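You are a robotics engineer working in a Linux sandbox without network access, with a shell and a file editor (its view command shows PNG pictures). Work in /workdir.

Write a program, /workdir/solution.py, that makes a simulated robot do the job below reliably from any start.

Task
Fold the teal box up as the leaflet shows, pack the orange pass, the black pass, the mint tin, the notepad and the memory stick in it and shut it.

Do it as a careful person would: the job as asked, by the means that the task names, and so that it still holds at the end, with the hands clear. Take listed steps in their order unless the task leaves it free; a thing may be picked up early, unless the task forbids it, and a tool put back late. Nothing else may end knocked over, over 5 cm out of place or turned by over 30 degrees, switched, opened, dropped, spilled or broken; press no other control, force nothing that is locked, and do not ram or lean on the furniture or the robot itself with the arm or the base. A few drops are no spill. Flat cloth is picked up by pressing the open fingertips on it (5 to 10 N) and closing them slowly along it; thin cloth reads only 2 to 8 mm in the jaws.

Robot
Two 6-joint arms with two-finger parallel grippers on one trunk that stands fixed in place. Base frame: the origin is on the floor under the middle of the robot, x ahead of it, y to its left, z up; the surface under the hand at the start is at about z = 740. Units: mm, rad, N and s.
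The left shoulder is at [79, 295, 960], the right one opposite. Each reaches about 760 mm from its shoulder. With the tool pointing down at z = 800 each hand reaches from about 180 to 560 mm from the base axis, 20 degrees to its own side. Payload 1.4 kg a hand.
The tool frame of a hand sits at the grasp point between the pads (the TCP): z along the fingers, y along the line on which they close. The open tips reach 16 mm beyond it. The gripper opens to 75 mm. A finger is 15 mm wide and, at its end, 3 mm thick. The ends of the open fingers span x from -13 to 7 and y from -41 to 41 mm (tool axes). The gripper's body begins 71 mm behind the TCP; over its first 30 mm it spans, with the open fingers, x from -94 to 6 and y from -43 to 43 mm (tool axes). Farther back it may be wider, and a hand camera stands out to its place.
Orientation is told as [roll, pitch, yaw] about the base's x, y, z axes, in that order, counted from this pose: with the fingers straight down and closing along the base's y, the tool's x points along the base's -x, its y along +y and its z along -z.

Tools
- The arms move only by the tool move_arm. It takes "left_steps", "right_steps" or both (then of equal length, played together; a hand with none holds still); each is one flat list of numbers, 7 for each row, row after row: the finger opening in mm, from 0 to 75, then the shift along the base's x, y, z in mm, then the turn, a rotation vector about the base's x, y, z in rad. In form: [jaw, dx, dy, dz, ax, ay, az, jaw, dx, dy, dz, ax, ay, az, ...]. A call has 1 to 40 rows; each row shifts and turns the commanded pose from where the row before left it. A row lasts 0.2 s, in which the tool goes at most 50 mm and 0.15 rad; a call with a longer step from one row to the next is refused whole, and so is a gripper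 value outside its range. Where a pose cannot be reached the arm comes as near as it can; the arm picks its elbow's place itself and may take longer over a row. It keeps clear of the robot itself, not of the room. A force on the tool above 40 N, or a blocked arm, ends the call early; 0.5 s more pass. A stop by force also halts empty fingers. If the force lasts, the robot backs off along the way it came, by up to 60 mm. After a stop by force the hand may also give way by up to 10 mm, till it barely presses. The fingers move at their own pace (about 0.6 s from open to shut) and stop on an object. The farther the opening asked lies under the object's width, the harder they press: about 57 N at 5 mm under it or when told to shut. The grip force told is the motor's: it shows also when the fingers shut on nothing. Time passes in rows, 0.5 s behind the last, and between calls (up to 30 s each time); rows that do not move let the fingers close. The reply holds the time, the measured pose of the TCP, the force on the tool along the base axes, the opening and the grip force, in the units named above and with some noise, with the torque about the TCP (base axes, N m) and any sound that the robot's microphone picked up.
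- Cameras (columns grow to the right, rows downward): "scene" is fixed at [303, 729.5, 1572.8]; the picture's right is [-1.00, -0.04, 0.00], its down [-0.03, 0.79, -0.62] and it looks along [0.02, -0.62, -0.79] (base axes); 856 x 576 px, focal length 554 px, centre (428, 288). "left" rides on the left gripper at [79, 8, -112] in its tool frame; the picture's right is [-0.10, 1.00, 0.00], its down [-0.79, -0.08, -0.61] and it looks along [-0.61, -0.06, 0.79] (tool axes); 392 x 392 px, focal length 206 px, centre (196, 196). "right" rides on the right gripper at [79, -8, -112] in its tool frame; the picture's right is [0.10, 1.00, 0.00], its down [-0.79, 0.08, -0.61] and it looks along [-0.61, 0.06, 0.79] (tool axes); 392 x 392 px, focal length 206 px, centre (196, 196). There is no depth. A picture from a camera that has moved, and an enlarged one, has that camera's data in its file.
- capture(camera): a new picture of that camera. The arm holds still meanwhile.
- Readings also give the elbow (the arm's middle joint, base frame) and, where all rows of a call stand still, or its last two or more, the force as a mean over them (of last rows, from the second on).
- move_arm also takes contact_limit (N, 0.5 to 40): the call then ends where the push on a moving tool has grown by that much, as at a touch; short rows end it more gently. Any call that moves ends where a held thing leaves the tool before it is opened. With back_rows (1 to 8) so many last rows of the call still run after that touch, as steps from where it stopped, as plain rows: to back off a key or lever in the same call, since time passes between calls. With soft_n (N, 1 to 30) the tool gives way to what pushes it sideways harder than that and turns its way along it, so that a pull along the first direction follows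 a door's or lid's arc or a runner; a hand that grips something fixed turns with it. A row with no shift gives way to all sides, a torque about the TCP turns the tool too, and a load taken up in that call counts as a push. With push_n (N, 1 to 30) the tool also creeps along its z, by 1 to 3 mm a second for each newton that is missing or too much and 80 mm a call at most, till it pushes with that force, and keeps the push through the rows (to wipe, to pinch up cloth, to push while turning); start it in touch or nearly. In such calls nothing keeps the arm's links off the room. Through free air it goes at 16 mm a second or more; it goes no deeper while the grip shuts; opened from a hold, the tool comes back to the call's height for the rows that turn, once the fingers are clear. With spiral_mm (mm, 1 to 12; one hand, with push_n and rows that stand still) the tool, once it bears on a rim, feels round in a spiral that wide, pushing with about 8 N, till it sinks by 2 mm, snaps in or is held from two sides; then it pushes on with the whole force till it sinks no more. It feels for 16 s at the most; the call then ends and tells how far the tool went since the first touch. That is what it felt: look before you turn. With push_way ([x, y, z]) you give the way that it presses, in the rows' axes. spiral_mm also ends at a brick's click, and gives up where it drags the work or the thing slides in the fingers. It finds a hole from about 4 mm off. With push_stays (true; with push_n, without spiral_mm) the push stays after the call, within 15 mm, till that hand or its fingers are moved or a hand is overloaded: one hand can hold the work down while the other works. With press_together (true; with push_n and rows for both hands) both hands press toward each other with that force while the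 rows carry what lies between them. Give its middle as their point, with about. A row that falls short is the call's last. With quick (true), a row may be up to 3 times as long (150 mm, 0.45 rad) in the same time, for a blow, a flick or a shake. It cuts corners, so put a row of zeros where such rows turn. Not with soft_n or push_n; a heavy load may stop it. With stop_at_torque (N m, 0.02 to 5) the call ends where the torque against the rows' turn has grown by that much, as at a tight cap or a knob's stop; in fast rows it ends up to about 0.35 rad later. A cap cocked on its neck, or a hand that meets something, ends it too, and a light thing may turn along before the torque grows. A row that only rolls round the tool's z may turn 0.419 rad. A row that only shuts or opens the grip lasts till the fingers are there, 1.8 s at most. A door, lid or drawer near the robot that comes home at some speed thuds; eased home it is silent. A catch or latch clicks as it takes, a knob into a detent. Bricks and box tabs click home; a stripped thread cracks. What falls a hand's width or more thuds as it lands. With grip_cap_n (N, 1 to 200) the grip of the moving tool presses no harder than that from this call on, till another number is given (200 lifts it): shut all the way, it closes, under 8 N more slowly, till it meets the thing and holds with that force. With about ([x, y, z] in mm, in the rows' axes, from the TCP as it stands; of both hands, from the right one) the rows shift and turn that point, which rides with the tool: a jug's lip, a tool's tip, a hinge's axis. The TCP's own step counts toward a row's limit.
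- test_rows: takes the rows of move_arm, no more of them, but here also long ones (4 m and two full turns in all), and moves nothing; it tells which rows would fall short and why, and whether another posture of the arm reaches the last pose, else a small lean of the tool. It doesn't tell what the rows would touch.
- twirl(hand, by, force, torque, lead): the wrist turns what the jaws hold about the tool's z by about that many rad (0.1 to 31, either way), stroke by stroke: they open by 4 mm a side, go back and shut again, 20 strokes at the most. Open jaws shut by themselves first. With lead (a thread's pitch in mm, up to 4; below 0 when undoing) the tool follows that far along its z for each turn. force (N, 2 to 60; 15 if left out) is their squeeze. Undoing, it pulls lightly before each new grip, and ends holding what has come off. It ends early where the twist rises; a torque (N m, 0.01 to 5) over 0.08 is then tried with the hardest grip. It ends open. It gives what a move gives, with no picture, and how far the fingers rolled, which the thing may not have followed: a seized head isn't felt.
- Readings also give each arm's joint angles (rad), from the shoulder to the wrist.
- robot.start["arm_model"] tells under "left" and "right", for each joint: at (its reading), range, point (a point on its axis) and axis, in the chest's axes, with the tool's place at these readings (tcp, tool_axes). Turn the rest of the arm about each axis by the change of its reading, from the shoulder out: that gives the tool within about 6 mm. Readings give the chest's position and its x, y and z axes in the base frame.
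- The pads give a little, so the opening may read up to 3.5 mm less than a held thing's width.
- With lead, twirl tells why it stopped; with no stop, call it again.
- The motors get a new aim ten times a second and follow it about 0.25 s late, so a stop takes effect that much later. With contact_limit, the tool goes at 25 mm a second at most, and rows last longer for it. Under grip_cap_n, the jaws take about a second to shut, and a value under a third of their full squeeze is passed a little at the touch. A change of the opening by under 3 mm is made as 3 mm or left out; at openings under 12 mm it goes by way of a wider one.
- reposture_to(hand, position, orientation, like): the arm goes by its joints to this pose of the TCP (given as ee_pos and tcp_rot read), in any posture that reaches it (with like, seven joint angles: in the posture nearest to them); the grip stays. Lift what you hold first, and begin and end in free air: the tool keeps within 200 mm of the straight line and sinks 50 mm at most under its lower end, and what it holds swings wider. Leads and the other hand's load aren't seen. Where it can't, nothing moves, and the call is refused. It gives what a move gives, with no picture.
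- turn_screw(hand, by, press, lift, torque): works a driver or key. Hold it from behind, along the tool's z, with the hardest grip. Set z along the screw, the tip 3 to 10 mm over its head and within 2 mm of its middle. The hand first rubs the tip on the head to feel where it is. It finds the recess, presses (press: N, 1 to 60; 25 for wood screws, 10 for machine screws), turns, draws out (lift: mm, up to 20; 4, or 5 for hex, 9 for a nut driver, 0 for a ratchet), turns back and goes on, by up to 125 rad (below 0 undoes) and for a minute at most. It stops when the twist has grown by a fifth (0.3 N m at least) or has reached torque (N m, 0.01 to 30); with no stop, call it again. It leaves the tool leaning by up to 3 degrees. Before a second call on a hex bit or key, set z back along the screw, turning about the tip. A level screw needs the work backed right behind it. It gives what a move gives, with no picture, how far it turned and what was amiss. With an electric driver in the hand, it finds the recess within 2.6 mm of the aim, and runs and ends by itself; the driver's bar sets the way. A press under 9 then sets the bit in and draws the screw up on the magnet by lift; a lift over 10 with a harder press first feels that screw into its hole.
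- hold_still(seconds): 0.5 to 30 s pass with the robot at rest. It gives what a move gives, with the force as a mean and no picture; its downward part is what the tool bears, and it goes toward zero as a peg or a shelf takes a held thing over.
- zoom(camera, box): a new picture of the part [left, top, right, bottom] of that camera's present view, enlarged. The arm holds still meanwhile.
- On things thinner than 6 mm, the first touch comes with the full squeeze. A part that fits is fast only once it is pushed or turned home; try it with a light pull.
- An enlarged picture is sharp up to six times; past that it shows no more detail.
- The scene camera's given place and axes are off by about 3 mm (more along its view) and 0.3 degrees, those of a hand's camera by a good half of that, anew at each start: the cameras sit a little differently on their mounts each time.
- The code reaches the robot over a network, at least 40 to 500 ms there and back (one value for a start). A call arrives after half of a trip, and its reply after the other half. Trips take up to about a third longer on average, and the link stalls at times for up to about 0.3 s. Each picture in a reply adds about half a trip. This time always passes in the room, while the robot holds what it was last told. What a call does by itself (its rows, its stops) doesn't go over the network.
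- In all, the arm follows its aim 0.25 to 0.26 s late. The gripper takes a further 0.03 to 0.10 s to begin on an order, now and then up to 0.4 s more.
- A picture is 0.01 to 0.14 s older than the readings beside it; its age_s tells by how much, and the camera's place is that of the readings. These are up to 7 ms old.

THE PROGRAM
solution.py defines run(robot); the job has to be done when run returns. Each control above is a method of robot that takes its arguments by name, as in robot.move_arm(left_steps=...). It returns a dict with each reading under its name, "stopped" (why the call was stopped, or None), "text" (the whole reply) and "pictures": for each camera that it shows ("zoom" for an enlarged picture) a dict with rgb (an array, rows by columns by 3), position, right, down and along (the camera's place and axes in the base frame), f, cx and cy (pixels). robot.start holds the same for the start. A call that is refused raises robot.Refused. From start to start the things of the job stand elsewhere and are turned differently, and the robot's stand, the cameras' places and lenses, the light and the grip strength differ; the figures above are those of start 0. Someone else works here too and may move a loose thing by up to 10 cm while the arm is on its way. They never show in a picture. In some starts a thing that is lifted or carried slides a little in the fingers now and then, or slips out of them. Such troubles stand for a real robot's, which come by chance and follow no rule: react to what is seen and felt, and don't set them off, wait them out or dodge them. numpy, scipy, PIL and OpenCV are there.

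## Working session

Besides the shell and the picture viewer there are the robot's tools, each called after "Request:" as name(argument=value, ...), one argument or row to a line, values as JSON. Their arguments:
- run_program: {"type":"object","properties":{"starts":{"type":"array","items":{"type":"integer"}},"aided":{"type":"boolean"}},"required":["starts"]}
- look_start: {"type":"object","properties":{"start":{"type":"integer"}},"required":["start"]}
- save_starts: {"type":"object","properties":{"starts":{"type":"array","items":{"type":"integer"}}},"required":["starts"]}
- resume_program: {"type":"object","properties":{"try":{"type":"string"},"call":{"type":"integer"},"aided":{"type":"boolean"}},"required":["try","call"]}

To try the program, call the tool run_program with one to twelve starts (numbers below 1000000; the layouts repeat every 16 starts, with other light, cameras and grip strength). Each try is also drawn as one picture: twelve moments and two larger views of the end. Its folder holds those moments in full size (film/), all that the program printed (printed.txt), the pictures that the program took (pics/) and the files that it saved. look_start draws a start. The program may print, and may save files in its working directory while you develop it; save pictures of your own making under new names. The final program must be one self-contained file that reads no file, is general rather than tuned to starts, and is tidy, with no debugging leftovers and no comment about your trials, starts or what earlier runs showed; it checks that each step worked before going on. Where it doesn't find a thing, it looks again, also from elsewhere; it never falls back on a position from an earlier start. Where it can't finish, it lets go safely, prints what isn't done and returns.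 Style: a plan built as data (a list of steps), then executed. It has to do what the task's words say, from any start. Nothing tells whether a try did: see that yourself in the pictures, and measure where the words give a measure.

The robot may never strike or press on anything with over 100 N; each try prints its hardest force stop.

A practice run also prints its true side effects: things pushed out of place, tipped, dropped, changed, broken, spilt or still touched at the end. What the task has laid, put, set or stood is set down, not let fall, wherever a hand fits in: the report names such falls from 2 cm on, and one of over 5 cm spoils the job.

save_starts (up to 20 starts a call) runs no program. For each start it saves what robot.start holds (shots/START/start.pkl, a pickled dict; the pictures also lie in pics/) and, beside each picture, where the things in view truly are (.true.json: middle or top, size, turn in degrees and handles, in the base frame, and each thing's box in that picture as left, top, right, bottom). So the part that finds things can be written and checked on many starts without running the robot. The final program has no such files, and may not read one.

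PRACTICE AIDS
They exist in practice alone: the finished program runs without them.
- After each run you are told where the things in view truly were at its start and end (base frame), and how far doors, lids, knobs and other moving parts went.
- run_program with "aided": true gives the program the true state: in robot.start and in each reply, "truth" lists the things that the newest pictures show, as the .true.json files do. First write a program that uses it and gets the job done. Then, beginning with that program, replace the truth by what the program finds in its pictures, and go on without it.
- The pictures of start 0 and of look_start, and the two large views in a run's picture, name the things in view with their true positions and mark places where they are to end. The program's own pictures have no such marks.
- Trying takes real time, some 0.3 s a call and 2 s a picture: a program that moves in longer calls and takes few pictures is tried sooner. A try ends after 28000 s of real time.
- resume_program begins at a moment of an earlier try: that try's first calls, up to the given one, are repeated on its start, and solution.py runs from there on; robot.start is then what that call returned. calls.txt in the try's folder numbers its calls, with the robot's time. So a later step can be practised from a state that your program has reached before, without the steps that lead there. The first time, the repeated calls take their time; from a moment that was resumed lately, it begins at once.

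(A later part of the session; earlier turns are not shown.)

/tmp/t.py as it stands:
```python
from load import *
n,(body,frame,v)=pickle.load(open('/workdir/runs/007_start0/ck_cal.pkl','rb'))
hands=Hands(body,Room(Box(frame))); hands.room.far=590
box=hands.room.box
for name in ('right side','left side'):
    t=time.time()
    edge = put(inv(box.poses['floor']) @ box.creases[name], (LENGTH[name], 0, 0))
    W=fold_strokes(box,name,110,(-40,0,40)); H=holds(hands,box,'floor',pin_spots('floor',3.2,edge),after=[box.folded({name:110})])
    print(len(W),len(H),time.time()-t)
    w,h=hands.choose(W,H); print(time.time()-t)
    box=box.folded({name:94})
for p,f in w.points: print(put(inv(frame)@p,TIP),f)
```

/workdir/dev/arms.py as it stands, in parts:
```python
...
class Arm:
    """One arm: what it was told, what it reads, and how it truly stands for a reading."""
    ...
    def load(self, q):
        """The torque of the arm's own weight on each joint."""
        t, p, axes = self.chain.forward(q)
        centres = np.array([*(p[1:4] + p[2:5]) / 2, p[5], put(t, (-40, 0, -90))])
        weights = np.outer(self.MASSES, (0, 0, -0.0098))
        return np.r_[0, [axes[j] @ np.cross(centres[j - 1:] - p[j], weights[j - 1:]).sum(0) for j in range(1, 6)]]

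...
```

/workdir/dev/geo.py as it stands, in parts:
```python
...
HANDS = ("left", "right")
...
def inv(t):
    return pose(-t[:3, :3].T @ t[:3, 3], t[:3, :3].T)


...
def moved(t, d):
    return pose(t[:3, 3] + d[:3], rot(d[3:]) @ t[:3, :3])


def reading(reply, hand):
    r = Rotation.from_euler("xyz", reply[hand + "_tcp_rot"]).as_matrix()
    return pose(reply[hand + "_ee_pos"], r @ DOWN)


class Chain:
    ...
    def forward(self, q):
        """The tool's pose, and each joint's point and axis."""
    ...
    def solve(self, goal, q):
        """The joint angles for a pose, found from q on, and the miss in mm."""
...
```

```bash
cd /workdir/dev; cat moves.py folds.py harness.py cal.py exp.py
```

```text
# ---------------------------------------------------------------- choosing and making moves

class Trouble(Exception):
    """A step can't go on as planned."""


class Stroke:
    """One way for a hand to do something: poses with pushes, and the box as it stands at each."""

    def __init__(self, hand, jaw, points, boxes, touched, dislike=0.0):
        self.hand, self.jaw, self.points, self.boxes = hand, jaw, points, boxes
        self.touched, self.dislike = touched, dislike
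        self.poses = np.array([goal for goal, _ in points])


def grid(*values):
    return itertools.product(*values)


def touching(box, name, r, tip, way):
    """The pose in which the closed fingers, slid back along way from the place tip, just touch a panel."""
    edges = FINGER_EDGES @ r.T
    origin = tip - r[:, 2] * 16
    origin[2] = tip[2] - edges[:, 2].min()
    panel = inv(box.poses[name])
    d = panel[:3, :3] @ way
    t = (BOUNDS[NAMES.index(name)][:, None] - put(panel, origin + edges)) / np.where(np.abs(d) < 1e-6, 1e-6, d)
    enter, leave = t.min(0).max(1), t.max(0).min(1)
    return pose(origin + way * (leave[enter < leave].max() if (enter < leave).any() else 0), r)


class Hands:
    """Picks among ways to do a thing the one with the most room, and takes the hands there."""

    def __init__(self, body, room):
        self.body, self.room, self.arm = body, room, body.arm

    def rate(self, strokes, keep=40):
        """The best strokes that leave room, each with its balls and its score."""
        for s in strokes:
            s.score = min(posture(self.arm[s.hand], s.poses)[1].min() / 0.3, 1) - s.dislike
        rated = []
        for s in sorted(strokes, key=lambda s: -s.score):
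            if s.score < -0.5 or len(rated) >= keep and s.score <= rated[keep - 1].score:
                break
            s.balls, inside = balls(self.arm[s.hand], s.poses, s.jaw)
            s.room = min(1, *[self.room.score(c, i, box, s.touched, True) for c, i, box in zip(s.balls, inside, s.boxes)])
            s.score = s.room - s.dislike
            rated = sorted(rated + [s], key=lambda s: -s.score)
        return [s for s in rated[:keep] if s.room > 0]

    def choose(self, works, holds=None):
        """The best stroke, or the best pair of strokes for the two hands."""
        best = (-np.inf, None)
        for hand in HANDS:
            others = holds and self.rate([s for s in holds if s.hand != hand], 120)
            for work in self.rate([s for s in works if s.hand == hand]):
                if holds is None:
                    best = max(best, (work.score, work), key=lambda b: b[0])
                for hold in others or ():
                    if min(work.room, hold.room) - work.dislike - hold.dislike > best[0]:
                        room = min(work.room, hold.room, apart(work.balls[::2], hold.balls[-1:]) / 50)
                        if room > 0:
                            best = max(best, (room - work.dislike - hold.dislike, (work, hold)), key=lambda b: b[0])
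        if best[1] is None:
            raise Trouble("no room for the hands")
        say("choose", round(best[0], 2), *[f"{s.hand} {np.array(getattr(s, 'tag', 0)).round()} {s.room:.2f}" for s in (best[1] if holds else [best[1]])])
        return best[1]

    def route(self, hand, start, goal, jaw, other):
        """The best way from one pose to another, past the other hand's balls, and its score."""
        arm = self.arm[hand]
        ends = posture(arm, np.array([start, goal]))[0]
        count = int(max(np.abs(ends[1] - ends[0]).max() / 0.12, np.linalg.norm(gap(start, goal)[:3]) / 30)) + 1
        t = np.linspace(0, 1, count + 1)
        line = np.array([pose(arm.errors[6:9]) @ arm.chain.forward(ends[0] + k * (ends[1] - ends[0]))[0] for k in t])
        line[0], line[-1] = start, goal
        best = (-np.inf, None)
        for k, (back, aside, up) in enumerate(DETOURS):
            path = line.copy()
            path[:, :3, 3] += np.minimum(1.3 * np.sin(np.pi * t), 1)[:, None] * vec(-back, aside * arm.side, up)
            centres, inside = balls(arm, path, jaw)
            room = np.minimum(self.room.score(centres, inside), [apart(c, other) / 40 for c in centres])
            wanted = min(1, room[0], room[-1])
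            best = max(best, (room.min() - 0.03 * k, list(path[1:])), key=lambda b: b[0])
            if room.min() > wanted - 0.1:
                break
        return best

    def arrive(self, goals, jaws=None):
        """Takes the hands to these poses, one after the other, by way of their resting places where that is safer."""
        jaws = {hand: arm.jaw for hand, arm in self.arm.items()} | (jaws or {})
        direct = list(goals.items())
        plans = [direct, direct[::-1]] + [[(hand, PARK[hand])] + order for order in (direct, direct[::-1]) for hand in goals]
        best = (-np.inf, None)
        for plan in plans[::len(goals) % 2 + 1]:
            where, legs = {hand: arm.goal for hand, arm in self.arm.items()}, []
            for hand, goal in plan:
                other = HANDS[hand == "left"]
                blocking = balls(self.arm[other], where[other], max(jaws[other], self.arm[other].jaw))[0]
                legs.append((*self.route(hand, where[hand], goal, max(jaws[hand], self.arm[hand].jaw), blocking), hand))
                where[hand] = goal
            best = max(best, (min(leg[0] for leg in legs) - 0.05 * len(legs), legs), key=lambda b: b[0])
            if best[0] > 0.5:
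                break
        if best[0] < 0.3: say("route", round(best[0], 2))
        for _, path, hand in best[1]:
            self.arm[hand].trim = np.zeros(6)
            self.must(self.body.go(hand, *path, jaw=jaws[hand], mm=48, rad=0.145))

    @staticmethod
    def must(stopped):
        if stopped:
            raise Trouble(f"the arm was stopped ({stopped})")

    def follow(self, hand, points, mm=6.0, **options):
        self.must(self.body.go(hand, *points, mm=mm, **options))

    def reach_on(self, hand, way, within=1.0):
        """Pushes on along way till the fingertips have truly got as far as their goal."""
        arm = self.arm[hand]
        for _ in range(4):
            short = (put(arm.goal, TIP) - put(arm.now(), TIP)) @ way
            if short < within:
                break
            arm.trim[:3] += way * min(short, 8)
            self.follow(hand, [(arm.goal, arm.push)])
        return short


TIP = vec(0, 0, 16)
UP = vec(0, 0, 1)
FREE = np.zeros(3)
DETOURS = [(0, 0, 0), (0, 0, 50), (40, 0, 100), (0, 90, 40), (40, 90, 110), (60, 0, 170), (50, 180, 90), (80, 120, 190)]

# ---------------------------------------------------------------- folding

SPRING_BACK = 16.0


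def hover(goal, height=72.0):
    """The same pose, raised till the fingertips are this high over the table."""
    return raised(goal, max(TABLE + height - put(goal, TIP)[2], 10))


def holds(hands, box, name, spots, force=24.0, after=()):
    """Ways to pin a flat panel down with the closed fingertips."""
    strokes = []
    for (hand, arm), (x, y, dislike) in grid(hands.arm.items(), spots):
        point = put(box.poses[name], (x, y, CARD / 2))
        for yaw, (lean, toward) in grid((-90, -45, 0, 45, 90), [(0, 0)] + list(grid((18, 34), (-70, -25, 25, 70)))):
            r = tool(bearing(arm, point) + yaw, lean, bearing(arm, point) + toward)
            goal = at(point + UP * (16 * r[2, 2] - (FINGER_EDGES @ r[2]).min()), r)
            points = [(hover(goal), FREE), (raised(goal, 8), FREE)] + [(goal, -UP * force)] * (1 + len(after))
            strokes.append(Stroke(hand, 0, points, [box] * 3 + list(after), [name], dislike + lean / 400))
            strokes[-1].tag = (x, y, yaw, lean, toward)
    return strokes


def edge_path(box, name, r, along, angles, depth, thrust):
    """The fingers at a panel's outer edge while it rises: depth under that edge, pushing toward the crease too."""
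    crease, length = box.creases[name], LENGTH[name]
    points, boxes = [], []
    for angle in angles:
        boxes.append(box.folded({name: angle}))
        panel = boxes[-1].poses[name]
        tip = put(panel, (length, along, 0))
        tip[2] = max(tip[2] + CARD / 2 * abs(panel[2, 2]) - depth, TABLE)
        fold = resistance(name) / length * np.clip((angle - box.angles[name]) / SPRING_BACK, 0, 1)
        points.append((touching(boxes[-1], name, r, tip, crease[:3, 0]),
                       fold * panel[:3, 2] - thrust(angle, fold) * panel[:3, 0]))
    return points, boxes


def leaning(crease, yaw, out, along):
    """The tool turned by yaw in a level crease's axes, its fingers swung outward and along the crease (degrees)."""
    return crease[:3, :3] @ rot((0, -np.radians(out), 0)) @ rot((np.radians(along), 0, 0)) @ tool(yaw)


def fold_strokes(box, name, target, places):
    """Ways to lift a flat panel by the grip of a fingertip on its edge, and then to push it over to the target."""
    crease, strokes = box.creases[name], []
    away = lambda goal, mm, up=0: pose(crease[:3, 0] * mm + UP * up) @ goal
    for yaw, out, lean, along in grid((-90, -45, 0, 45, 90), (0, 8), (-30, -15, 0, 15, 30), places):
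        r = leaning(crease, yaw, out + 12 * np.cos(np.radians(yaw)), lean)
        pry, boxes = edge_path(box, name, r, along, (0, 8, 16, 28, PRY), 3, lambda angle, fold: 10)
        first, last = pry[0][0], pry[-1][0]
        bent = box.folded({name: PRY - SPRING_BACK})
        angles = np.linspace(PRY - SPRING_BACK, target, 7)
        over, states = edge_path(bent, name, r, along, angles, 11, lambda angle, fold: min(6, fold / np.tan(np.radians(min(angle, 90)))))
        parts = [[(hover(away(first, 9)), FREE), (away(first, 9, 8), FREE)],
                 [(away(first, 9, -2.5), FREE), (away(first, 0, -2.5), pry[0][1])] + pry[1:],
                 [(away(last, 6, -2), FREE), (away(over[0][0], 10, 8), FREE), (away(over[0][0], 7), FREE)], over,
                 [(away(over[-1][0], 26, 3), FREE), (hover(away(over[-1][0], 26)), FREE)]]
        strokes.append(Stroke(None, 0, sum(parts, []), [box] * 4 + boxes[1:] + [bent] * 3 + states + states[-1:] * 2,
                              [name], abs(lean) / 200 + out / 100 + abs(along) / 1000))
        strokes[-1].parts, strokes[-1].tag = parts, (yaw, out, lean, along)
    return for_both(strokes)


PRY = 42


def for_both(strokes):
    both = [copy.copy(s) for s in strokes for _ in HANDS]
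    for s, hand in zip(both, itertools.cycle(HANDS)):
        s.hand = hand
    return both


def pin_spots(name, load, place):
    """Spots on a flat panel from which a press holds it against a lifting load at a place (the panel's axes)."""
    low, high = BOUNDS[NAMES.index(name), :, :2]
    spots = []
    for spot in grid(*[np.linspace(a + 30, b - 30, 4) for a, b in zip(low, high)]):
        centre = (24 * vec(*spot) - load * place[:2]) / (24 - load)
        margin = min((centre - low).min(), (high - centre).min())
        if margin > 10:
            spots.append((*spot, max(0, 35 - margin) / 150))
    return spots


def fold_up(hands, name, target):
    box, parent = hands.room.box, PANELS[name][0]
    edge = put(inv(box.poses[parent]) @ box.creases[name], (LENGTH[name], 0, 0))
    done = box.folded({name: target})
    work, hold = hands.choose(fold_strokes(box, name, target, (-40, 0, 40)),
                              holds(hands, box, parent, pin_spots(parent, resistance(name) / LENGTH[name], edge), after=[done]))
    hands.arrive({s.hand: s.poses[0] for s in (hold, work)}, dict.fromkeys(HANDS, 0))
    hands.body.move({hold.hand: hold.points[1:2], work.hand: work.parts[0][1:]}, mm=20)
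    hands.follow(hold.hand, hold.points[2:3])
    for k, part in enumerate(work.parts[1:4]):
        hands.follow(work.hand, part, mm=4)
        report(hands, name, work.hand)
    say('short', hands.reach_on(work.hand, done.poses[name][:3, 2]))
    report(hands, name, work.hand)
    hands.arm[work.hand].trim[:] = 0
    hands.follow(work.hand, work.parts[4], mm=15)
    hands.follow(hold.hand, hold.points[1::-1], mm=20)
    report(hands, name, work.hand)
    hands.room.box = box.folded({name: target - SPRING_BACK})

import pickle, os, sys, time, traceback
np.set_printoptions(precision=1, suppress=True, linewidth=220)
SHORT={'left side':'Ls','right side':'Rs','left front ear':'Lf','right front ear':'Rf','left back ear':'Lb','right back ear':'Rb','front wall':'F','wall top':'T','inner wall':'I','back wall':'B','lid':'Lid','left lid wing':'Lw','right lid wing':'Rw','lid flap':'Fl'}
class Spy:
    """dev wrapper: counts calls, logs"""
    def __init__(self, robot, n=0):
        self.r=robot; self.n=n; self.start=robot.start; self.Refused=robot.Refused; self.truth=robot.start.get('truth'); self.log=[]
    def __getattr__(self, name):
        def call(**kw):
            self.n+=1
            r=getattr(self.r,name)(**kw)
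            self.truth=r.get('truth',self.truth)
            self.log.append((self.n,name,kw,{k:v for k,v in r.items() if k!='pictures'}))
            for k,p in r.get('pictures',{}).items():
                cv2.imwrite(f'm_{self.n}_{k}.jpg',np.asarray(p['rgb'])[...,::-1])
            return r
        return call
    def __getstate__(self): return {}
    def __setstate__(self,s): pass
SPY=None
LOG=None
def say(*a):
    print(f'[{SPY.n}]',*a,file=LOG,flush=True)
def tstate():
    if not SPY.truth: return ''
    T={t['name']:t for t in SPY.truth}; b=T.get('teal box')
    return (f"box {b['centre']} y{b['yaw']:.0f} t{b['tilt']} " if b else '')+' '.join(f"{s}{T['teal box '+n]['now']:.0f}" for n,s in SHORT.items() if 'teal box '+n in T)
import types
def _mod():
    m=types.ModuleType('solmod'); sys.modules['solmod']=m
    for n,c in list(globals().items()):
        if isinstance(c,type) and c.__module__ in ('<run_path>','solution','solmod','__main__'): c.__module__='solmod'; setattr(m,n,c)
def checkpoint(name,state):
    pickle.dump((SPY.n,state),open(f'ck_{name}.pkl','wb')); say('CHECKPOINT',name)
def begin(robot,resume=None):
    global SPY,LOG
    LOG=open('log.txt','w'); _mod()
    SPY=Spy(robot)
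    if resume:
        SPY.n,state=pickle.load(open('/workdir/runs/'+resume,'rb'))
        return state
def snap(body,centre,size=170):
    c=SPY.scene; d=np.asarray(centre)-c.pose[:3,3]; x,y=c.project(np.asarray(centre,float)); s=size*c.f/(d@c.pose[:3,2])
    return body.look('scene',[float(v) for v in (max(0,x-1.45*s),max(0,y-s),min(856,x+1.45*s),min(576,y+s))])
def true_flat(truth):
    LOCAL={'teal box':(0,0),'teal box lid flap':(0,317.7),'teal box lid':(0,144.5),'teal box right lid wing':(102,231.2),'teal box left lid wing':(-102,231.2),'teal box left side':(-106.6,0),'teal box right side':(106.6,0),'teal box left back ear':(-133.8,88.3),'teal box right back ear':(133.8,88.3),'teal box left front ear':(-133.8,-88.3),'teal box right front ear':(133.8,-88.3),'teal box back wall':(0,91.7),'teal box front wall':(0,-91.7),'teal box wall top':(0,-145),'teal box inner wall':(0,-151.7)}
    T={t['name']:t for t in truth}
    ok=[n for n in T if n in LOCAL and abs(T[n].get('pivot',T[n].get('centre'))[2]-741.5)<1.6]
    if len(ok)<3: return flat_pose(*T['teal box']['centre'][:2],np.radians(T['teal box']['yaw']))
    A=np.array([LOCAL[n] for n in ok]); B=np.array([T[n].get('pivot',T[n].get('centre'))[:2] for n in ok])
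    a,b=A-A.mean(0),B-B.mean(0)
    yaw=np.arctan2((a[:,0]*b[:,1]-a[:,1]*b[:,0]).sum(),(a*b).sum())
    return flat_pose(*(B.mean(0)-rot((0,0,yaw))[:2,:2]@A.mean(0)),yaw)
def run(robot):
    try:
        main(robot)
    except Exception:
        traceback.print_exc(file=LOG); print('EXC')
    finally:
        pickle.dump(SPY.log,open('calls.pkl','wb')); LOG.close()
def tangle(name):
    T={t['name']:t for t in SPY.truth}
    return T.get('teal box '+name,{}).get('now')
def report(hands,name,hand):
    a=hands.arm[hand]
    say(name,tangle(name),'tip',put(inv(hands.room.box.frame)@a.now(),TIP),'lag',put(a.goal,TIP)-put(a.now(),TIP),'F',a.force,tstate()[:34])
def from_truth(hands,look=True):
    if look: snap(hands.body,put(hands.room.box.frame,(0,60,20)),230)
    T={t['name']:t for t in SPY.truth}
    ang={n:T['teal box '+n]['now'] for n in NAMES if 'teal box '+n in T}
    box=hands.room.box.folded(ang); local=Box(np.eye(4),box.angles)
    A=[local.creases[n][:2,3] for n in ang]; B=[T['teal box '+n]['pivot'][:2] for n in ang]
    if 'teal box' in T: A.append((0,0)); B.append(T['teal box']['centre'][:2])
    A,B=np.array(A),np.array(B); frame=box.frame
    if len(A)>2:
        a,b=A-A.mean(0),B-B.mean(0)
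        yaw=np.arctan2((a[:,0]*b[:,1]-a[:,1]*b[:,0]).sum(),(a*b).sum())
        frame=flat_pose(*(B.mean(0)-rot((0,0,yaw))[:2,:2]@A.mean(0)),yaw)
    hands.room.box=Box(frame,box.angles); say('TRUTH',tstate())

PARK = {"left": pose((260, 470, 990), tool(0)), "right": pose((260, -470, 990), tool(0))}

def survey_poses(arm, frame, count=9):
    """Varied poses from which the hand's camera sees much of the blank's outline."""
    marks = put(frame, outline_marks(20)[0])
    mount = vec(79, 8 * arm.side, -112)
    rng = np.random.default_rng(1)
    options = []
    while len(options) < 60:
        r = tool(-arm.side * 45 + rng.uniform(-75, 75), rng.uniform(0, 30), rng.uniform(0, 360))
        target = put(frame, (rng.uniform(-100, 100), rng.uniform(-150, 250), 0))
        eye = target - r @ vec(-0.3, 0, 0.95) * rng.uniform(210, 330)
        goal = pose(eye - r @ mount, r)
        d = (marks - eye) @ r
        seen = (np.abs(d[:, 1]) < 0.8 * d[:, 2]) & (d[:, 0] < 0.08 * d[:, 2]) & (d[:, 0] > -0.65 * d[:, 2])
        if (goal[2, 3] > 830 and 220 < goal[0, 3] < frame[0, 3] + 50 and arm.side * goal[1, 3] > -170
                and seen.sum() > 22 and arm.reach(goal) > 0.3):
            options.append(goal)
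    apart = lambda a, b: np.linalg.norm(gap(a, b) * (1, 1, 1, 250, 250, 250))
    chosen = [max(options, key=lambda p: p[2, 3] + 300 * -p[2, 2])]
    while len(chosen) < count:
        chosen.append(max(options, key=lambda p: min(apart(p, c) for c in chosen)))
    tour = [chosen.pop(0)]
    while chosen:
        tour.append(chosen.pop(int(np.argmin([apart(tour[-1], p) for p in chosen]))))
    return tour

def calibrate(body, frame):
    for hand, arm in body.arm.items():
        shots = []
        for goal in survey_poses(arm, frame):
            body.go(hand, goal)
            view = body.look(hand)
            edges = match_outline(view, frame)
            if edges:
                shots.append((view, edges))
                if len(shots) in (1, 3):
                    fit_arm(arm, shots, frame)
        misfit = fit_arm(arm, shots, frame)
        while misfit.max() > 0.9 and len(shots) > 4:
            say('drop', misfit)
            shots.pop(misfit.argmax())
            misfit = fit_arm(arm, shots, frame)
        say(hand, misfit, (arm.errors - Arm.USUAL) / Arm.SPREAD)
        body.go(hand, PARK[hand])

def bearing(arm, p):
    return np.degrees(np.arctan2(p[1] - 300 * arm.side, p[0] - 60))

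def main(robot):
    body,frame,v=begin(robot,'007_start0/ck_cal.pkl'); SPY.scene=v; body.robot=SPY
    hands=Hands(body,Room(Box(frame))); hands.room.far=590
    name='right side'; box=hands.room.box
    snap(body,put(box.poses[name],(25,0,0)),100)
    W=[s for s in fold_strokes(box,name,110,(0,)) if s.hand=='right']
    edge = put(inv(box.poses['floor']) @ box.creases[name], (LENGTH[name], 0, 0))
    work,hold=hands.choose(W,holds(hands,box,'floor',[(-40,40,0)]))
    hands.arrive({s.hand: s.poses[0] for s in (hold, work)}, dict.fromkeys(HANDS, 0))
    hands.follow(hold.hand, hold.points[1:3])
    a=body.arm['right']; tip=lambda: put(inv(frame)@a.now(),TIP)
    for yaw,out,lean in ((-90,0,15),(-90,8,15),(-90,8,0),(-45,16,15),(0,12,15),(0,20,0),(-90,16,0)):
        r=leaning(box.creases[name],yaw,out,lean)
        pts,_=edge_path(box,name,r,0,(0,4,8,12),3,lambda an,f:10)
        first=pts[0][0]; away = lambda goal, mm, up=0: pose(box.creases[name][:3, 0] * mm + UP * up) @ goal
        hands.arrive({'right':hover(away(first,9))})
        hands.follow('right',[away(first,9,8),away(first,9,-2.5)],mm=15); s=f'{yaw} {out} {lean} down {tip()} {a.force}'
        hands.follow('right',[(away(first,0,-2.5),pts[0][1])],mm=3); s+=f' in {tip()} {a.force}'
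        for p in pts[1:]:
            hands.follow('right',[p],mm=2); s+=f' | {tip()[::2]} {a.force[::2]} {tangle(name)}'
        say(s)
        hands.follow('right',[away(pts[-1][0],9,0),hover(away(first,9))],mm=10)
```

View /workdir/start0/pics/000_scene.png

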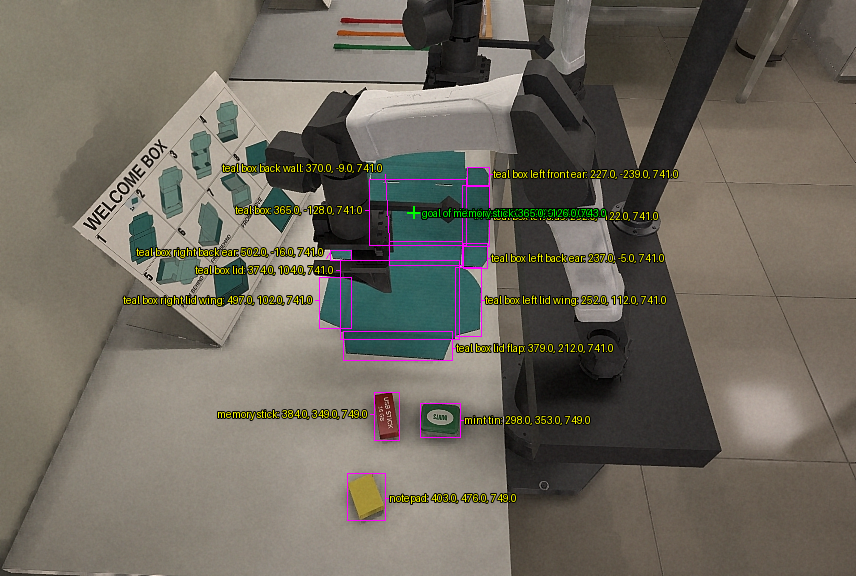

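```bash
cd /workdir; ls runs; cat runs/018_start0/log.txt | cut -c1-420; python3 - <<'E'
import json,glob
import pickle
for n in range(16):
    T={t['name']:t for f in glob.glob(f'shots/{n}/pics/*scene*.true.json') for t in (lambda d: d if isinstance(d,list) else d.get('things',d))(json.load(open(f)))}
    print(n, {k[:11]:(round(v['centre'][0]),round(v['centre'][1]),round(v.get('yaw',0))) for k,v in T.items() if 'centre' in v})
E
```

```text
002_start2
003_start9
004_start12
004_start2
004_start9
005_start2
005_start9
006_start9
007_start0
008_start0
009_start0
010_start0
011_start0
012_start0
013_start0
014_start0
015_start0
016_start0
017_start0
018_start0
[41] choose 0.91 right [-90   0  15   0] 0.98 left [-40  40 -90   0   0] 1.00
[41] route 0.22
[50] -90 0 15 down [173.1  -2.6   3.7] [-7.  -1.3  1.4] in [162.8   0.6   3.3] [ 8.1 -2.6  4.7] | [162.9   3.8] [11.6  0.2] -0.0 | [162.9   3.9] [11.3 -0.7] 0.6 | [162.9   5.7] [10.3 -0.9] 2.7
[57] -90 8 15 down [174.3  -1.9   4. ] [-5.3 -0.7  2.6] in [163.6   0.4   3. ] [11.8 -1.2  1.1] | [163.5   2.8] [10.7  0.8] 1.1 | [163.5   3.2] [10.9 -1.1] 1.4 | [163.3   6.9] [10.6 -1.8] 5.2
[64] -90 8 0 down [173.8  -0.3   3.1] [0.3 0.1 1.1] in [164.1   0.1   1.2] [11.5 -1.3  1.7] | [164.   1.] [10.4  0.4] 1.1 | [163.9   1.5] [9.9 0.1] 1.7 | [163.6   4.6] [5.2 0. ] 5.4
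[71] -45 16 15 down [176.4   0.6   2.7] [-6.1 -0.9  2.5] in [167.7   1.2   1.6] [11.3 -0.5  1.4] | [167.8   1.3] [9.2 0.6] 1.0 | [167.1   2.8] [11.4 -0.9] 1.0 | [151.4   4.6] [ 9.1 -0.3] -0.0
[78] 0 12 15 down [177.6  -0.8   5. ] [-2.  -0.5  2. ] in [166.2   0.9   3.6] [11.7 -0.8  6.1] | [166.5   3.8] [9.9 0.4] -0.0 | [166.5   4. ] [11.9 -1. ] 0.2 | [166.1   7.3] [10.7 -1.2] 3.9
[85] 0 20 0 down [176.2   0.1   5.2] [0.4 0.1 0.4] in [168.    0.3   3.4] [11.7  0.7  1.3] | [168.   3.] [9.1 1.1] 0.8 | [168.    3.4] [10.2 -1.2] 1.1 | [167.8   6.7] [ 9.7 -1.7] 4.7
[92] -90 16 0 down [171.1   0.5   3.2] [0.2 0.  0.2] in [163.5   1.1   1.7] [12.7  0.8 -0.4] | [163.5   1.5] [ 9. -1.] 0.9 | [163.5   2.1] [10.3 -0.8] 1.6 | [163.4   4.5] [10.2 -1.4] 4.4
0 {'teal box': (365, -128, -2), 'orange pass': (271, -389, -129), 'black pass': (449, -418, 164), 'mint tin': (298, 353, -4), 'notepad': (403, 476, -64), 'memory stic': (384, 349, 103), 'teal box li': (374, 104, 0), 'teal box ri': (502, -16, 0), 'teal box le': (227, -239, 0), 'teal box ba': (370, -9, 0)}
1 {'teal box': (402, -4, -7), 'orange pass': (357, -342, 148), 'black pass': (553, -266, 24), 'mint tin': (296, 429, -62), 'notepad': (418, 425, 90), 'memory stic': (639, 374, -112), 'teal box le': (255, -103, 0), 'teal box ba': (417, 113, 0), 'teal box li': (446, 333, 0), 'green lanya': (300, -689, -90), 'teal box in': (379, -180, 0)}
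2 {'teal box': (419, -103, -3), 'orange pass': (321, -409, 29), 'black pass': (567, -400, 39), 'mint tin': (531, 318, 171), 'notepad': (352, 313, 52), 'memory stic': (613, 414, 155), 'green lanya': (350, -789, -90), 'teal box in': (410, -281, 0), 'teal box wa': (411, -251, 0), 'teal box le': (308, 137, 0), 'teal box fr': (413, -222, 0), 'teal box li': (436, 236, 0), 'long lanyar': (341, -865, -90), 'teal box ri': (545, -228, 0)}
3 {'teal box': (374, -178, 15), 'orange pass': (288, -488, 118), 'black pass': (593, -508, 126), 'mint tin': (272, 257, 60), 'notepad': (374, 344, 155), 'memory stic': (613, 230, 9), 'teal box li': (288, 151, 0), 'teal box le': (275, -325, 0), 'teal box ba': (344, -63, 0), 'teal box ri': (433, 81, 0), 'teal box fr': (404, -292, 0)}
4 {'teal box': (522, -85, 32), 'orange pass': (418, -334, 51), 'black pass': (631, -383, 0), 'mint tin': (536, 287, -44), 'notepad': (651, 494, -43), 'memory stic': (446, 491, 15), 'teal box le': (470, -255, 0), 'teal box ba': (460, 16, 0), 'teal box li': (401, 112, 0), 'teal box fr': (584, -186, 0), 'teal box wa': (599, -211, 0), 'teal box in': (615, -236, 0)}
5 {'teal box': (357, -60, 4), 'orange pass': (246, -398, 159), 'black pass': (498, -349, 16), 'mint tin': (267, 475, -72), 'notepad': (470, 320, 128), 'memory stic': (345, 509, 81), 'teal box li': (343, 170, 0), 'teal box le': (217, 48, 0), 'teal box ri': (483, 65, 0), 'teal box in': (369, -238, 0), 'teal box ba': (350, 58, 0), 'teal box wa': (367, -208, 0)}
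6 {'teal box': (509, 59, 13), 'orange pass': (446, -266, 48), 'black pass': (682, -235, -95), 'mint tin': (541, 587, -12), 'notepad': (449, 536, -7), 'memory stic': (704, 374, 113), 'teal box le': (379, 28, 0), 'teal box li': (431, 389, 0), 'green lanya': (450, -689, -90), 'teal box ba': (482, 174, 0), 'teal box ri': (575, 315, 0), 'long lanyar': (441, -765, -90)}
7 {'teal box': (475, -81, -1), 'orange pass': (337, -441, 43), 'black pass': (495, -419, 125), 'mint tin': (306, 386, -19), 'notepad': (485, 536, 55), 'memory stic': (650, 455, 15), 'teal box le': (342, -79, 0), 'teal box in': (472, -259, 0), 'green lanya': (350, -739, -90), 'teal box wa': (472, -229, 0), 'teal box fr': (473, -200, 0), 'teal box li': (482, 258, 0)}
8 {'teal box': (386, -141, -8), 'orange pass': (384, -517, -167), 'black pass': (596, -453, 81), 'mint tin': (267, 304, 138), 'notepad': (480, 345, -95), 'memory stic': (617, 251, -170), 'teal box le': (237, -239, 0), 'teal box li': (434, 195, 0), 'teal box ba': (402, -24, 0), 'teal box fr': (369, -258, 0), 'teal box wa': (364, -288, 0)}
9 {'teal box': (445, -4, -12), 'orange pass': (350, -358, -114), 'black pass': (497, -427, 24), 'mint tin': (320, 384, 46), 'notepad': (396, 506, 95), 'memory stic': (506, 429, 133), 'teal box le': (314, 23, 0), 'teal box li': (492, 222, 0), 'teal box ba': (469, 112, 0), 'teal box fr': (420, -120, 0), 'teal box wa': (414, -149, 0), 'teal box in': (408, -178, 0)}
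10 {'teal box': (425, 141, 143), 'orange pass': (414, -241, -172), 'black pass': (616, -221, -101), 'mint tin': (332, 510, -69), 'notepad': (540, 431, -12), 'memory stic': (427, 521, 106), 'teal box li': (219, -129, 0), 'teal box ri': (248, 128, 0), 'teal box ba': (354, 47, 0), 'teal box le': (460, -33, 0), 'teal box fr': (497, 235, 0)}
11 {'teal box': (326, -21, 3), 'orange pass': (248, -390, -22), 'black pass': (375, -315, -23), 'mint tin': (506, 480, 124), 'notepad': (488, 349, 118), 'memory stic': (324, 481, 124), 'teal box li': (311, 319, 0), 'teal box ri': (438, 219, 0), 'teal box ba': (321, 98, 0), 'teal box le': (198, -144, 0), 'teal box fr': (331, -139, 0), 'teal box wa': (332, -169, 0)}
12 {'teal box': (425, -112, -9), 'orange pass': (271, -417, 86), 'black pass': (406, -477, 1), 'mint tin': (298, 270, -152), 'notepad': (304, 451, 174), 'memory stic': (446, 350, 137), 'teal box le': (275, -208, 0), 'teal box li': (476, 224, 0), 'teal box ba': (443, 5, 0), 'teal box fr': (407, -229, 0), 'teal box wa': (402, -258, 0)}
13 {'teal box': (382, -137, 31), 'orange pass': (371, -456, -34), 'black pass': (572, -341, 129), 'mint tin': (492, 338, -11), 'notepad': (458, 226, -91), 'memory stic': (537, 448, -5), 'teal box ri': (436, 32, 0), 'teal box le': (328, -306, 0), 'teal box li': (208, 155, 0), 'teal box ba': (322, -35, 0), 'teal box fr': (443, -239, 0)}
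14 {'teal box': (454, 42, -10), 'orange pass': (347, -234, 11), 'black pass': (705, -250, 34), 'mint tin': (535, 450, -5), 'notepad': (545, 578, 167), 'memory stic': (340, 483, -162), 'teal box le': (323, 65, 0), 'teal box li': (494, 270, 0), 'teal box ba': (474, 159, 0), 'teal box fr': (434, -74, 0), 'teal box wa': (428, -104, 0), 'teal box in': (423, -133, 0)}
15 {'teal box': (404, -71, -7), 'orange pass': (318, -452, -157), 'black pass': (483, -365, -114), 'mint tin': (320, 340, 106), 'notepad': (356, 465, 93), 'memory stic': (400, 377, -58), 'teal box le': (256, -170, 0), 'teal box ba': (419, 47, 0), 'teal box li': (433, 159, 0), 'teal box fr': (388, -188, 0), 'teal box wa': (384, -218, 0), 'teal box in': (381, -247, 0)}
```

```bash
cd /workdir/dev; cat t.py load.py build.sh lg.sh tools.py calls.py pics.py; ls ../runs/007_start0 | head -30; ls ../runs/006_start9 ../runs/005_start2 | grep -v jpg
```

```text
from load import *
np.set_printoptions(precision=2,suppress=True,linewidth=200)
def data(run,start):
    st=pickle.load(open(f'/workdir/shots/{start}/start.pkl','rb'))
    arms={h:Arm(h,st) for h in HANDS}; told={h:arms[h].read for h in HANDS}; out={h:[] for h in HANDS}
    for n,name,kw,r in pickle.load(open(f'/workdir/runs/{run}/calls.pkl','rb')):
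        if name!='move_arm': continue
        if 'out of reach' in r['text'] or r['stopped'] or n>40: break
        for h in HANDS:
            if h+'_steps' in kw:
                a=arms[h]; c=a.chain
                rows=np.array(kw[h+'_steps']).reshape(-1,7); seq=[told[h]]
                for row in rows: seq.append(moved(seq[-1],row[1:]))
                told[h]=seq[-1]
                q=np.array(r[h+'_joint angles'])[c.USED]
                t,p,ax=c.forward(q); rest=inv(t)@reading(r,h)
                qt,_=c.solve(told[h]@inv(rest),q); qp,_=c.solve(seq[max(0,len(seq)-3)]@inv(rest),q)
                out[h].append(np.r_[np.degrees(qt-q),np.degrees(qt-qp),a.load(q)])
    return {h:np.array(v) for h,v in out.items()}
D=data('007_start0',0)
for h in HANDS:
    print(h)
    for j in range(6):
        print(j,' '.join(f"{d[j]:+.2f}({d[6+j]:+.0f},{d[12+j]:.1f})" for d in D[h]))
import sys,pickle,types,glob,json,time
import numpy as np
PARTS=open('/workdir/dev/build.sh').read().split('cat ')[1].split(' >')[0].split()
m=types.ModuleType('solmod'); sys.modules['solmod']=m
exec(compile(''.join(open('/workdir/dev/'+p).read() for p in PARTS),'/workdir/solution.py','exec'),m.__dict__)
m.say=lambda *a: print(*a)
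globals().update({k:v for k,v in m.__dict__.items() if not k.startswith('__')})
from tools import sheet
np.set_printoptions(precision=1,suppress=True,linewidth=200)
cd /workdir/dev; cat geo.py arms.py box.py room.py moves.py folds.py harness.py cal.py exp.py > ../solution.py; python3 -m py_compile ../solution.py
d=$(ls -d /workdir/runs/* | tail -1); echo $d; cut -c1-${1:-230} $d/log.txt
import pickle, json, sys
from geo import *
from PIL import Image
np.set_printoptions(precision=2,suppress=True,linewidth=200)
LOCAL={'teal box':(0,0),'teal box lid flap':(0,317.7),'teal box lid':(0,144.5),'teal box right lid wing':(102,231.2),'teal box left lid wing':(-102,231.2),'teal box left side':(-106.6,0),'teal box right side':(106.6,0),'teal box left back ear':(-133.8,88.3),'teal box right back ear':(133.8,88.3),'teal box left front ear':(-133.8,-88.3),'teal box right front ear':(133.8,-88.3),'teal box back wall':(0,91.7),'teal box front wall':(0,-91.7),'teal box wall top':(0,-145),'teal box inner wall':(0,-151.7)}
def true_flat(truths):
    T={t['name']:t for tr in truths for t in tr}
    A=np.array([LOCAL[n] for n in T if n in LOCAL]); B=np.array([T[n].get('pivot',T[n].get('centre'))[:2] for n in T if n in LOCAL])
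    a,b=A-A.mean(0),B-B.mean(0)
    yaw=np.arctan2((a[:,0]*b[:,1]-a[:,1]*b[:,0]).sum(),(a*b).sum())
    t=B.mean(0)-rot((0,0,yaw))[:2,:2]@A.mean(0)
    return flat_pose(*t,yaw)
def sheet(ims,path,cols=4):
    h=max(i.shape[0] for i in ims); w=max(i.shape[1] for i in ims)
    rows=(len(ims)+cols-1)//cols; out=np.zeros((rows*h,cols*w,3),'u1')
    for k,i in enumerate(ims): out[k//cols*h:k//cols*h+i.shape[0],k%cols*w:k%cols*w+i.shape[1]]=i
    Image.fromarray(out).save(path)
import sys,pickle,glob,numpy as np
from geo import *
np.set_printoptions(precision=1,suppress=True,linewidth=200)
d=glob.glob(f'/workdir/runs/{sys.argv[1]}*')[0]
a,b=(int(sys.argv[2]),int(sys.argv[3])) if len(sys.argv)>3 else (0,9999)
for n,name,kw,r in pickle.load(open(d+'/calls.pkl','rb')):
    if not a<=n<=b or name in('capture','zoom'): continue
    s=f"{n} t{r.get('clock')}"
    for h in HANDS:
        if h+'_steps' in kw:
            R=np.array(kw[h+'_steps']).reshape(-1,7)
            s+=f" {h[0].upper()}x{len(R)} d{R[:,1:4].sum(0)} ->{np.array(r[h+'_ee_pos'])} F{np.array(r[h+'_contact_force'])} w{r[h+'_grip_width']} q{np.round(np.degrees(r[h+'_joint angles']))[Chain.USED].astype(int)}"
    extra=[l for l in r['text'].split('\n') if not l.startswith(('left_','right_','clock','chest')) and 'joints allow' not in l]
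    print(s,*extra)
import sys,glob,os
from tools import *
d=glob.glob(f'/workdir/runs/{sys.argv[1]}*')[0]
a=int(sys.argv[2]); b=int(sys.argv[3]) if len(sys.argv)>3 else 9999
cols=int(sys.argv[4]) if len(sys.argv)>4 else 3
kinds=sys.argv[5].split(',') if len(sys.argv)>5 else ['zoom','scene','left','right']
ims=[]
for f in sorted(glob.glob(d+'/m_*.jpg'),key=lambda f:int(os.path.basename(f).split('_')[1])):
    _,n,k=os.path.basename(f)[:-4].split('_')
    if a<=int(n)<=b and k in kinds:
        im=np.array(Image.open(f).convert('RGB')); im=(255*(im/255.)**.7).astype('u1')
        im=cv2.resize(im,(int(im.shape[1]*340/im.shape[0]),340),interpolation=cv2.INTER_AREA); cv2.putText(im,n,(3,18),0,.6,(255,0,0),2); ims.append(im)
sheet(ims[:12],'/tmp/a.png',cols); print(len(ims))
calls.pkl
calls.txt
ck_cal.pkl
film
film.png
log.txt
pics
printed.txt
solution.py
../runs/005_start2:
calls.txt
ck_cal.pkl
film
film.png
log.txt
pics
printed.txt
solution.py

../runs/006_start9:
calls.pkl
calls.txt
ck_cal.pkl
film
film.png
log.txt
pics
printed.txt
solution.py
```

```bash
cd /workdir/dev; cat > t2.py <<'E'
from load import *
np.set_printoptions(precision=2,suppress=True,linewidth=200)
def data(run,start):
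    st=pickle.load(open(f'/workdir/shots/{start}/start.pkl','rb'))
    arms={h:Arm(h,st) for h in HANDS}; told={h:arms[h].read for h in HANDS}; out={h:[] for h in HANDS}
    for n,name,kw,r in pickle.load(open(f'/workdir/runs/{run}/calls.pkl','rb')):
        if name!='move_arm': continue
        if 'out of reach' in r['text'] or r['stopped'] or n>40: break
        for h in HANDS:
            if h+'_steps' in kw:
                a=arms[h]; c=a.chain
                rows=np.array(kw[h+'_steps']).reshape(-1,7); seq=[told[h]]
                for row in rows: seq.append(moved(seq[-1],row[1:]))
                told[h]=seq[-1]
                q=np.array(r[h+'_joint angles'])[c.USED]
                t,p,ax=c.forward(q); rest=inv(t)@reading(r,h)
                qt,_=c.solve(told[h]@inv(rest),q); qp,_=c.solve(seq[max(0,len(seq)-3)]@inv(rest),q)
                out[h].append(np.r_[np.degrees(qt-q),np.degrees(qt-qp),a.load(q)])
    return {h:np.array(v) for h,v in out.items()}
for run,s in(('007_start0',0),('006_start9',9)):
  D=data(run,s)
  for h in HANDS:
    print(run,h,len(D[h]))
    if len(D[h])<5: continue
    for j in range(6):
        d=D[h]; ok=np.abs(d[:,6+j])>1.2; y=d[ok,j]; sg=np.sign(d[ok,6+j]); L=d[ok,12+j]
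        A=np.c_[sg,L,sg*np.abs(L)] if j else np.c_[sg,np.ones(len(sg))]
        x=np.linalg.lstsq(A,y,rcond=None)[0]
        print(j,x,'res',(y-A@x).std().round(2),' '.join(f"{a:+.2f}({'+' if b>0 else '-'}{c:.1f})" for a,b,c in zip(y,sg,L)))
E
python3 t2.py
```

```text
007_start0 left 11
0 [ 0.13 -0.04] res 0.09 +0.24(+0.0) +0.09(+0.0) -0.09(+0.0) +0.10(+0.0) -0.21(-0.0) -0.05(-0.0) +0.04(+0.0) +0.14(+0.0) -0.18(-0.0) -0.24(-0.0)
1 [0.38 0.04 0.  ] res 0.2 +0.93(+7.8) +1.17(+11.2) -0.14(-8.6) -0.02(-7.4) -0.30(-3.6) +0.59(+6.1) +0.67(+8.4) +0.34(+9.7) +0.66(+5.5)
2 [-0.77 -0.1   0.24] res 0.4 -1.28(-5.0) -1.67(-5.3) -0.27(+5.0) -0.18(+4.4) +0.18(+4.8) -0.69(-4.9) -0.77(-4.5) -0.14(-5.2) -1.04(-4.8)
3 [ 0.61  0.3  -0.71] res 0.24 +0.52(-0.7) +0.64(+-0.1) -0.12(-0.7) +0.40(+0.6) +0.43(+0.0) -0.34(-0.5) +0.59(+0.1)
4 [0.1  0.11 0.88] res 0.05 +0.04(+0.0) +0.19(+-0.2) -0.34(-0.1) +0.22(+0.1) +0.33(+-0.3) -0.16(-0.0) +0.08(+-0.0)
5 [  0.37   5.41 -14.3 ] res 0.08 +0.27(+-0.0) +0.23(+-0.0) +0.24(+-0.0) +0.45(+0.0) -0.27(--0.0) -0.18(-0.0) -0.41(-0.0) +0.22(+0.0) +0.42(+0.0) -0.29(-0.0)
007_start0 right 11
0 [0.02 0.04] res 0.2 +0.33(-0.0) +0.18(+0.0) -0.31(+0.0) -0.10(-0.0) -0.09(-0.0) +0.18(+0.0) +0.18(+0.0) +0.24(-0.0) -0.12(-0.0) -0.19(-0.0)
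1 [ 0.39 -0.    0.01] res 0.1 +0.49(+5.5) +0.43(+6.0) +0.41(+4.6) +0.19(+8.4) +0.39(+10.2) -0.35(-6.6) +0.58(+9.6) -0.47(-4.6) +0.40(+8.6) -0.56(-8.6) -0.38(-5.8)
2 [ 0.7  -0.03 -0.08] res 0.31 -0.65(-4.8) -0.44(-4.7) -0.09(+4.6) -0.25(-4.9) -0.46(-5.0) +0.03(+4.5) -0.77(-4.8) +0.55(+5.0) -0.71(-3.7) +0.23(-4.6)
3 [ 0.32 -0.17 -0.49] res 0.17 -0.24(-0.1) +0.22(-0.2) +0.06(+0.3) -0.16(-0.4) +0.66(+0.0) +0.02(-0.5) +0.50(+-0.6) -0.22(--0.0) +0.40(+-0.1)
4 [ 0.33 -0.1   0.1 ] res 0.12 +0.24(+-0.3) -0.23(-0.0) -0.33(-0.2) +0.48(+-0.2) -0.62(-0.1) +0.26(+-0.1) -0.42(-0.1) +0.21(+-0.0)
5 [ 0.13 10.47 16.76] res 0.14 +0.11(-0.0) -0.20(-0.0) +0.31(+0.0) +0.06(+0.0) +0.00(+-0.0) +0.41(+0.0) +0.25(+-0.0) +0.25(+-0.0) -0.12(--0.0) -0.40(--0.0) -0.38(--0.0)
006_start9 left 11
0 [ 0.2 -0.1] res 0.17 +0.01(+0.0) -0.32(-0.0) -0.06(+0.0) -0.08(-0.0) -0.64(-0.0) +0.31(+0.0) -0.16(-0.0) +0.15(+0.0) -0.25(-0.0)
1 [0.29 0.   0.02] res 0.23 +0.69(+8.7) +0.33(+9.7) +0.31(+10.6) -0.34(-6.5) +0.32(+11.5) -0.52(-7.8) +0.21(+6.8) +0.99(+11.5) +0.60(+5.5)
2 [-2.1  -0.03  0.55] res 0.34 -1.06(-4.9) +0.50(+5.2) -0.42(-5.3) +0.65(+5.1) -0.35(-4.7) +0.09(+4.8) +0.58(+4.7) -0.27(-4.5) -1.51(-5.2) -0.83(-4.8)
3 [ 0.42 -0.12  0.14] res 0.29 +0.52(+0.2) -0.58(-0.6) +0.47(+0.7) -0.06(+0.6) +0.21(+0.0) +0.32(+0.3) +0.99(+0.5) +0.57(+0.1)
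4 [ 0.16 -0.54  0.54] res 0.13 -0.35(-0.1) +0.31(+-0.1) +0.14(+-0.2) -0.35(-0.2) -0.72(-0.2) +0.31(+-0.2) -0.29(-0.2) +0.19(+-0.0)
5 [  0.39  25.01 -15.55] res 0.15 -0.55(--0.0) +0.41(+-0.0) +0.23(+0.0) +0.39(+-0.0) +0.37(+-0.0) -0.62(--0.0) +0.07(-0.0) -0.43(-0.0) +0.19(+0.0) -0.25(-0.0)
006_start9 right 8
0 [ 0.13 -0.04] res 0.16 -0.23(-0.0) -0.12(+0.0) +0.31(+0.0) +0.06(-0.0) -0.39(-0.0) +0.10(+0.0) +0.02(+0.0) -0.12(-0.0)
1 [ 1.59  0.03 -0.16] res 0.23 +0.92(+5.4) +0.55(+8.1) +0.23(+9.5) -0.35(-6.6) +0.73(+8.5) -0.10(+8.9) +0.25(+11.3)
2 [ 2.58  0.01 -0.41] res 0.46 -1.33(-4.8) +0.04(-4.7) -0.18(-4.8) -0.56(-5.3) +0.56(+4.7) -1.21(-4.7) +0.59(+5.3) -0.05(-5.1)
3 [ 0.34 -0.34 -0.42] res 0.34 -0.36(+0.1) -0.41(-0.4) -0.08(-0.8) -0.11(+0.5) +0.81(+0.0) -0.45(-0.7) +0.26(+0.4)
4 [ 0.01 -0.81  0.81] res 0.11 +0.40(+-0.3) -0.15(-0.1) -0.59(-0.2) +0.16(+-0.1) +0.04(+-0.1) -0.34(-0.2)
5 [  0.36  22.55 -32.53] res 0.16 -0.11(-0.0) -0.40(-0.0) +0.45(+0.0) +0.29(+-0.0) -0.33(--0.0) +0.44(+0.0) -0.17(+-0.0) +0.06(--0.0)
```

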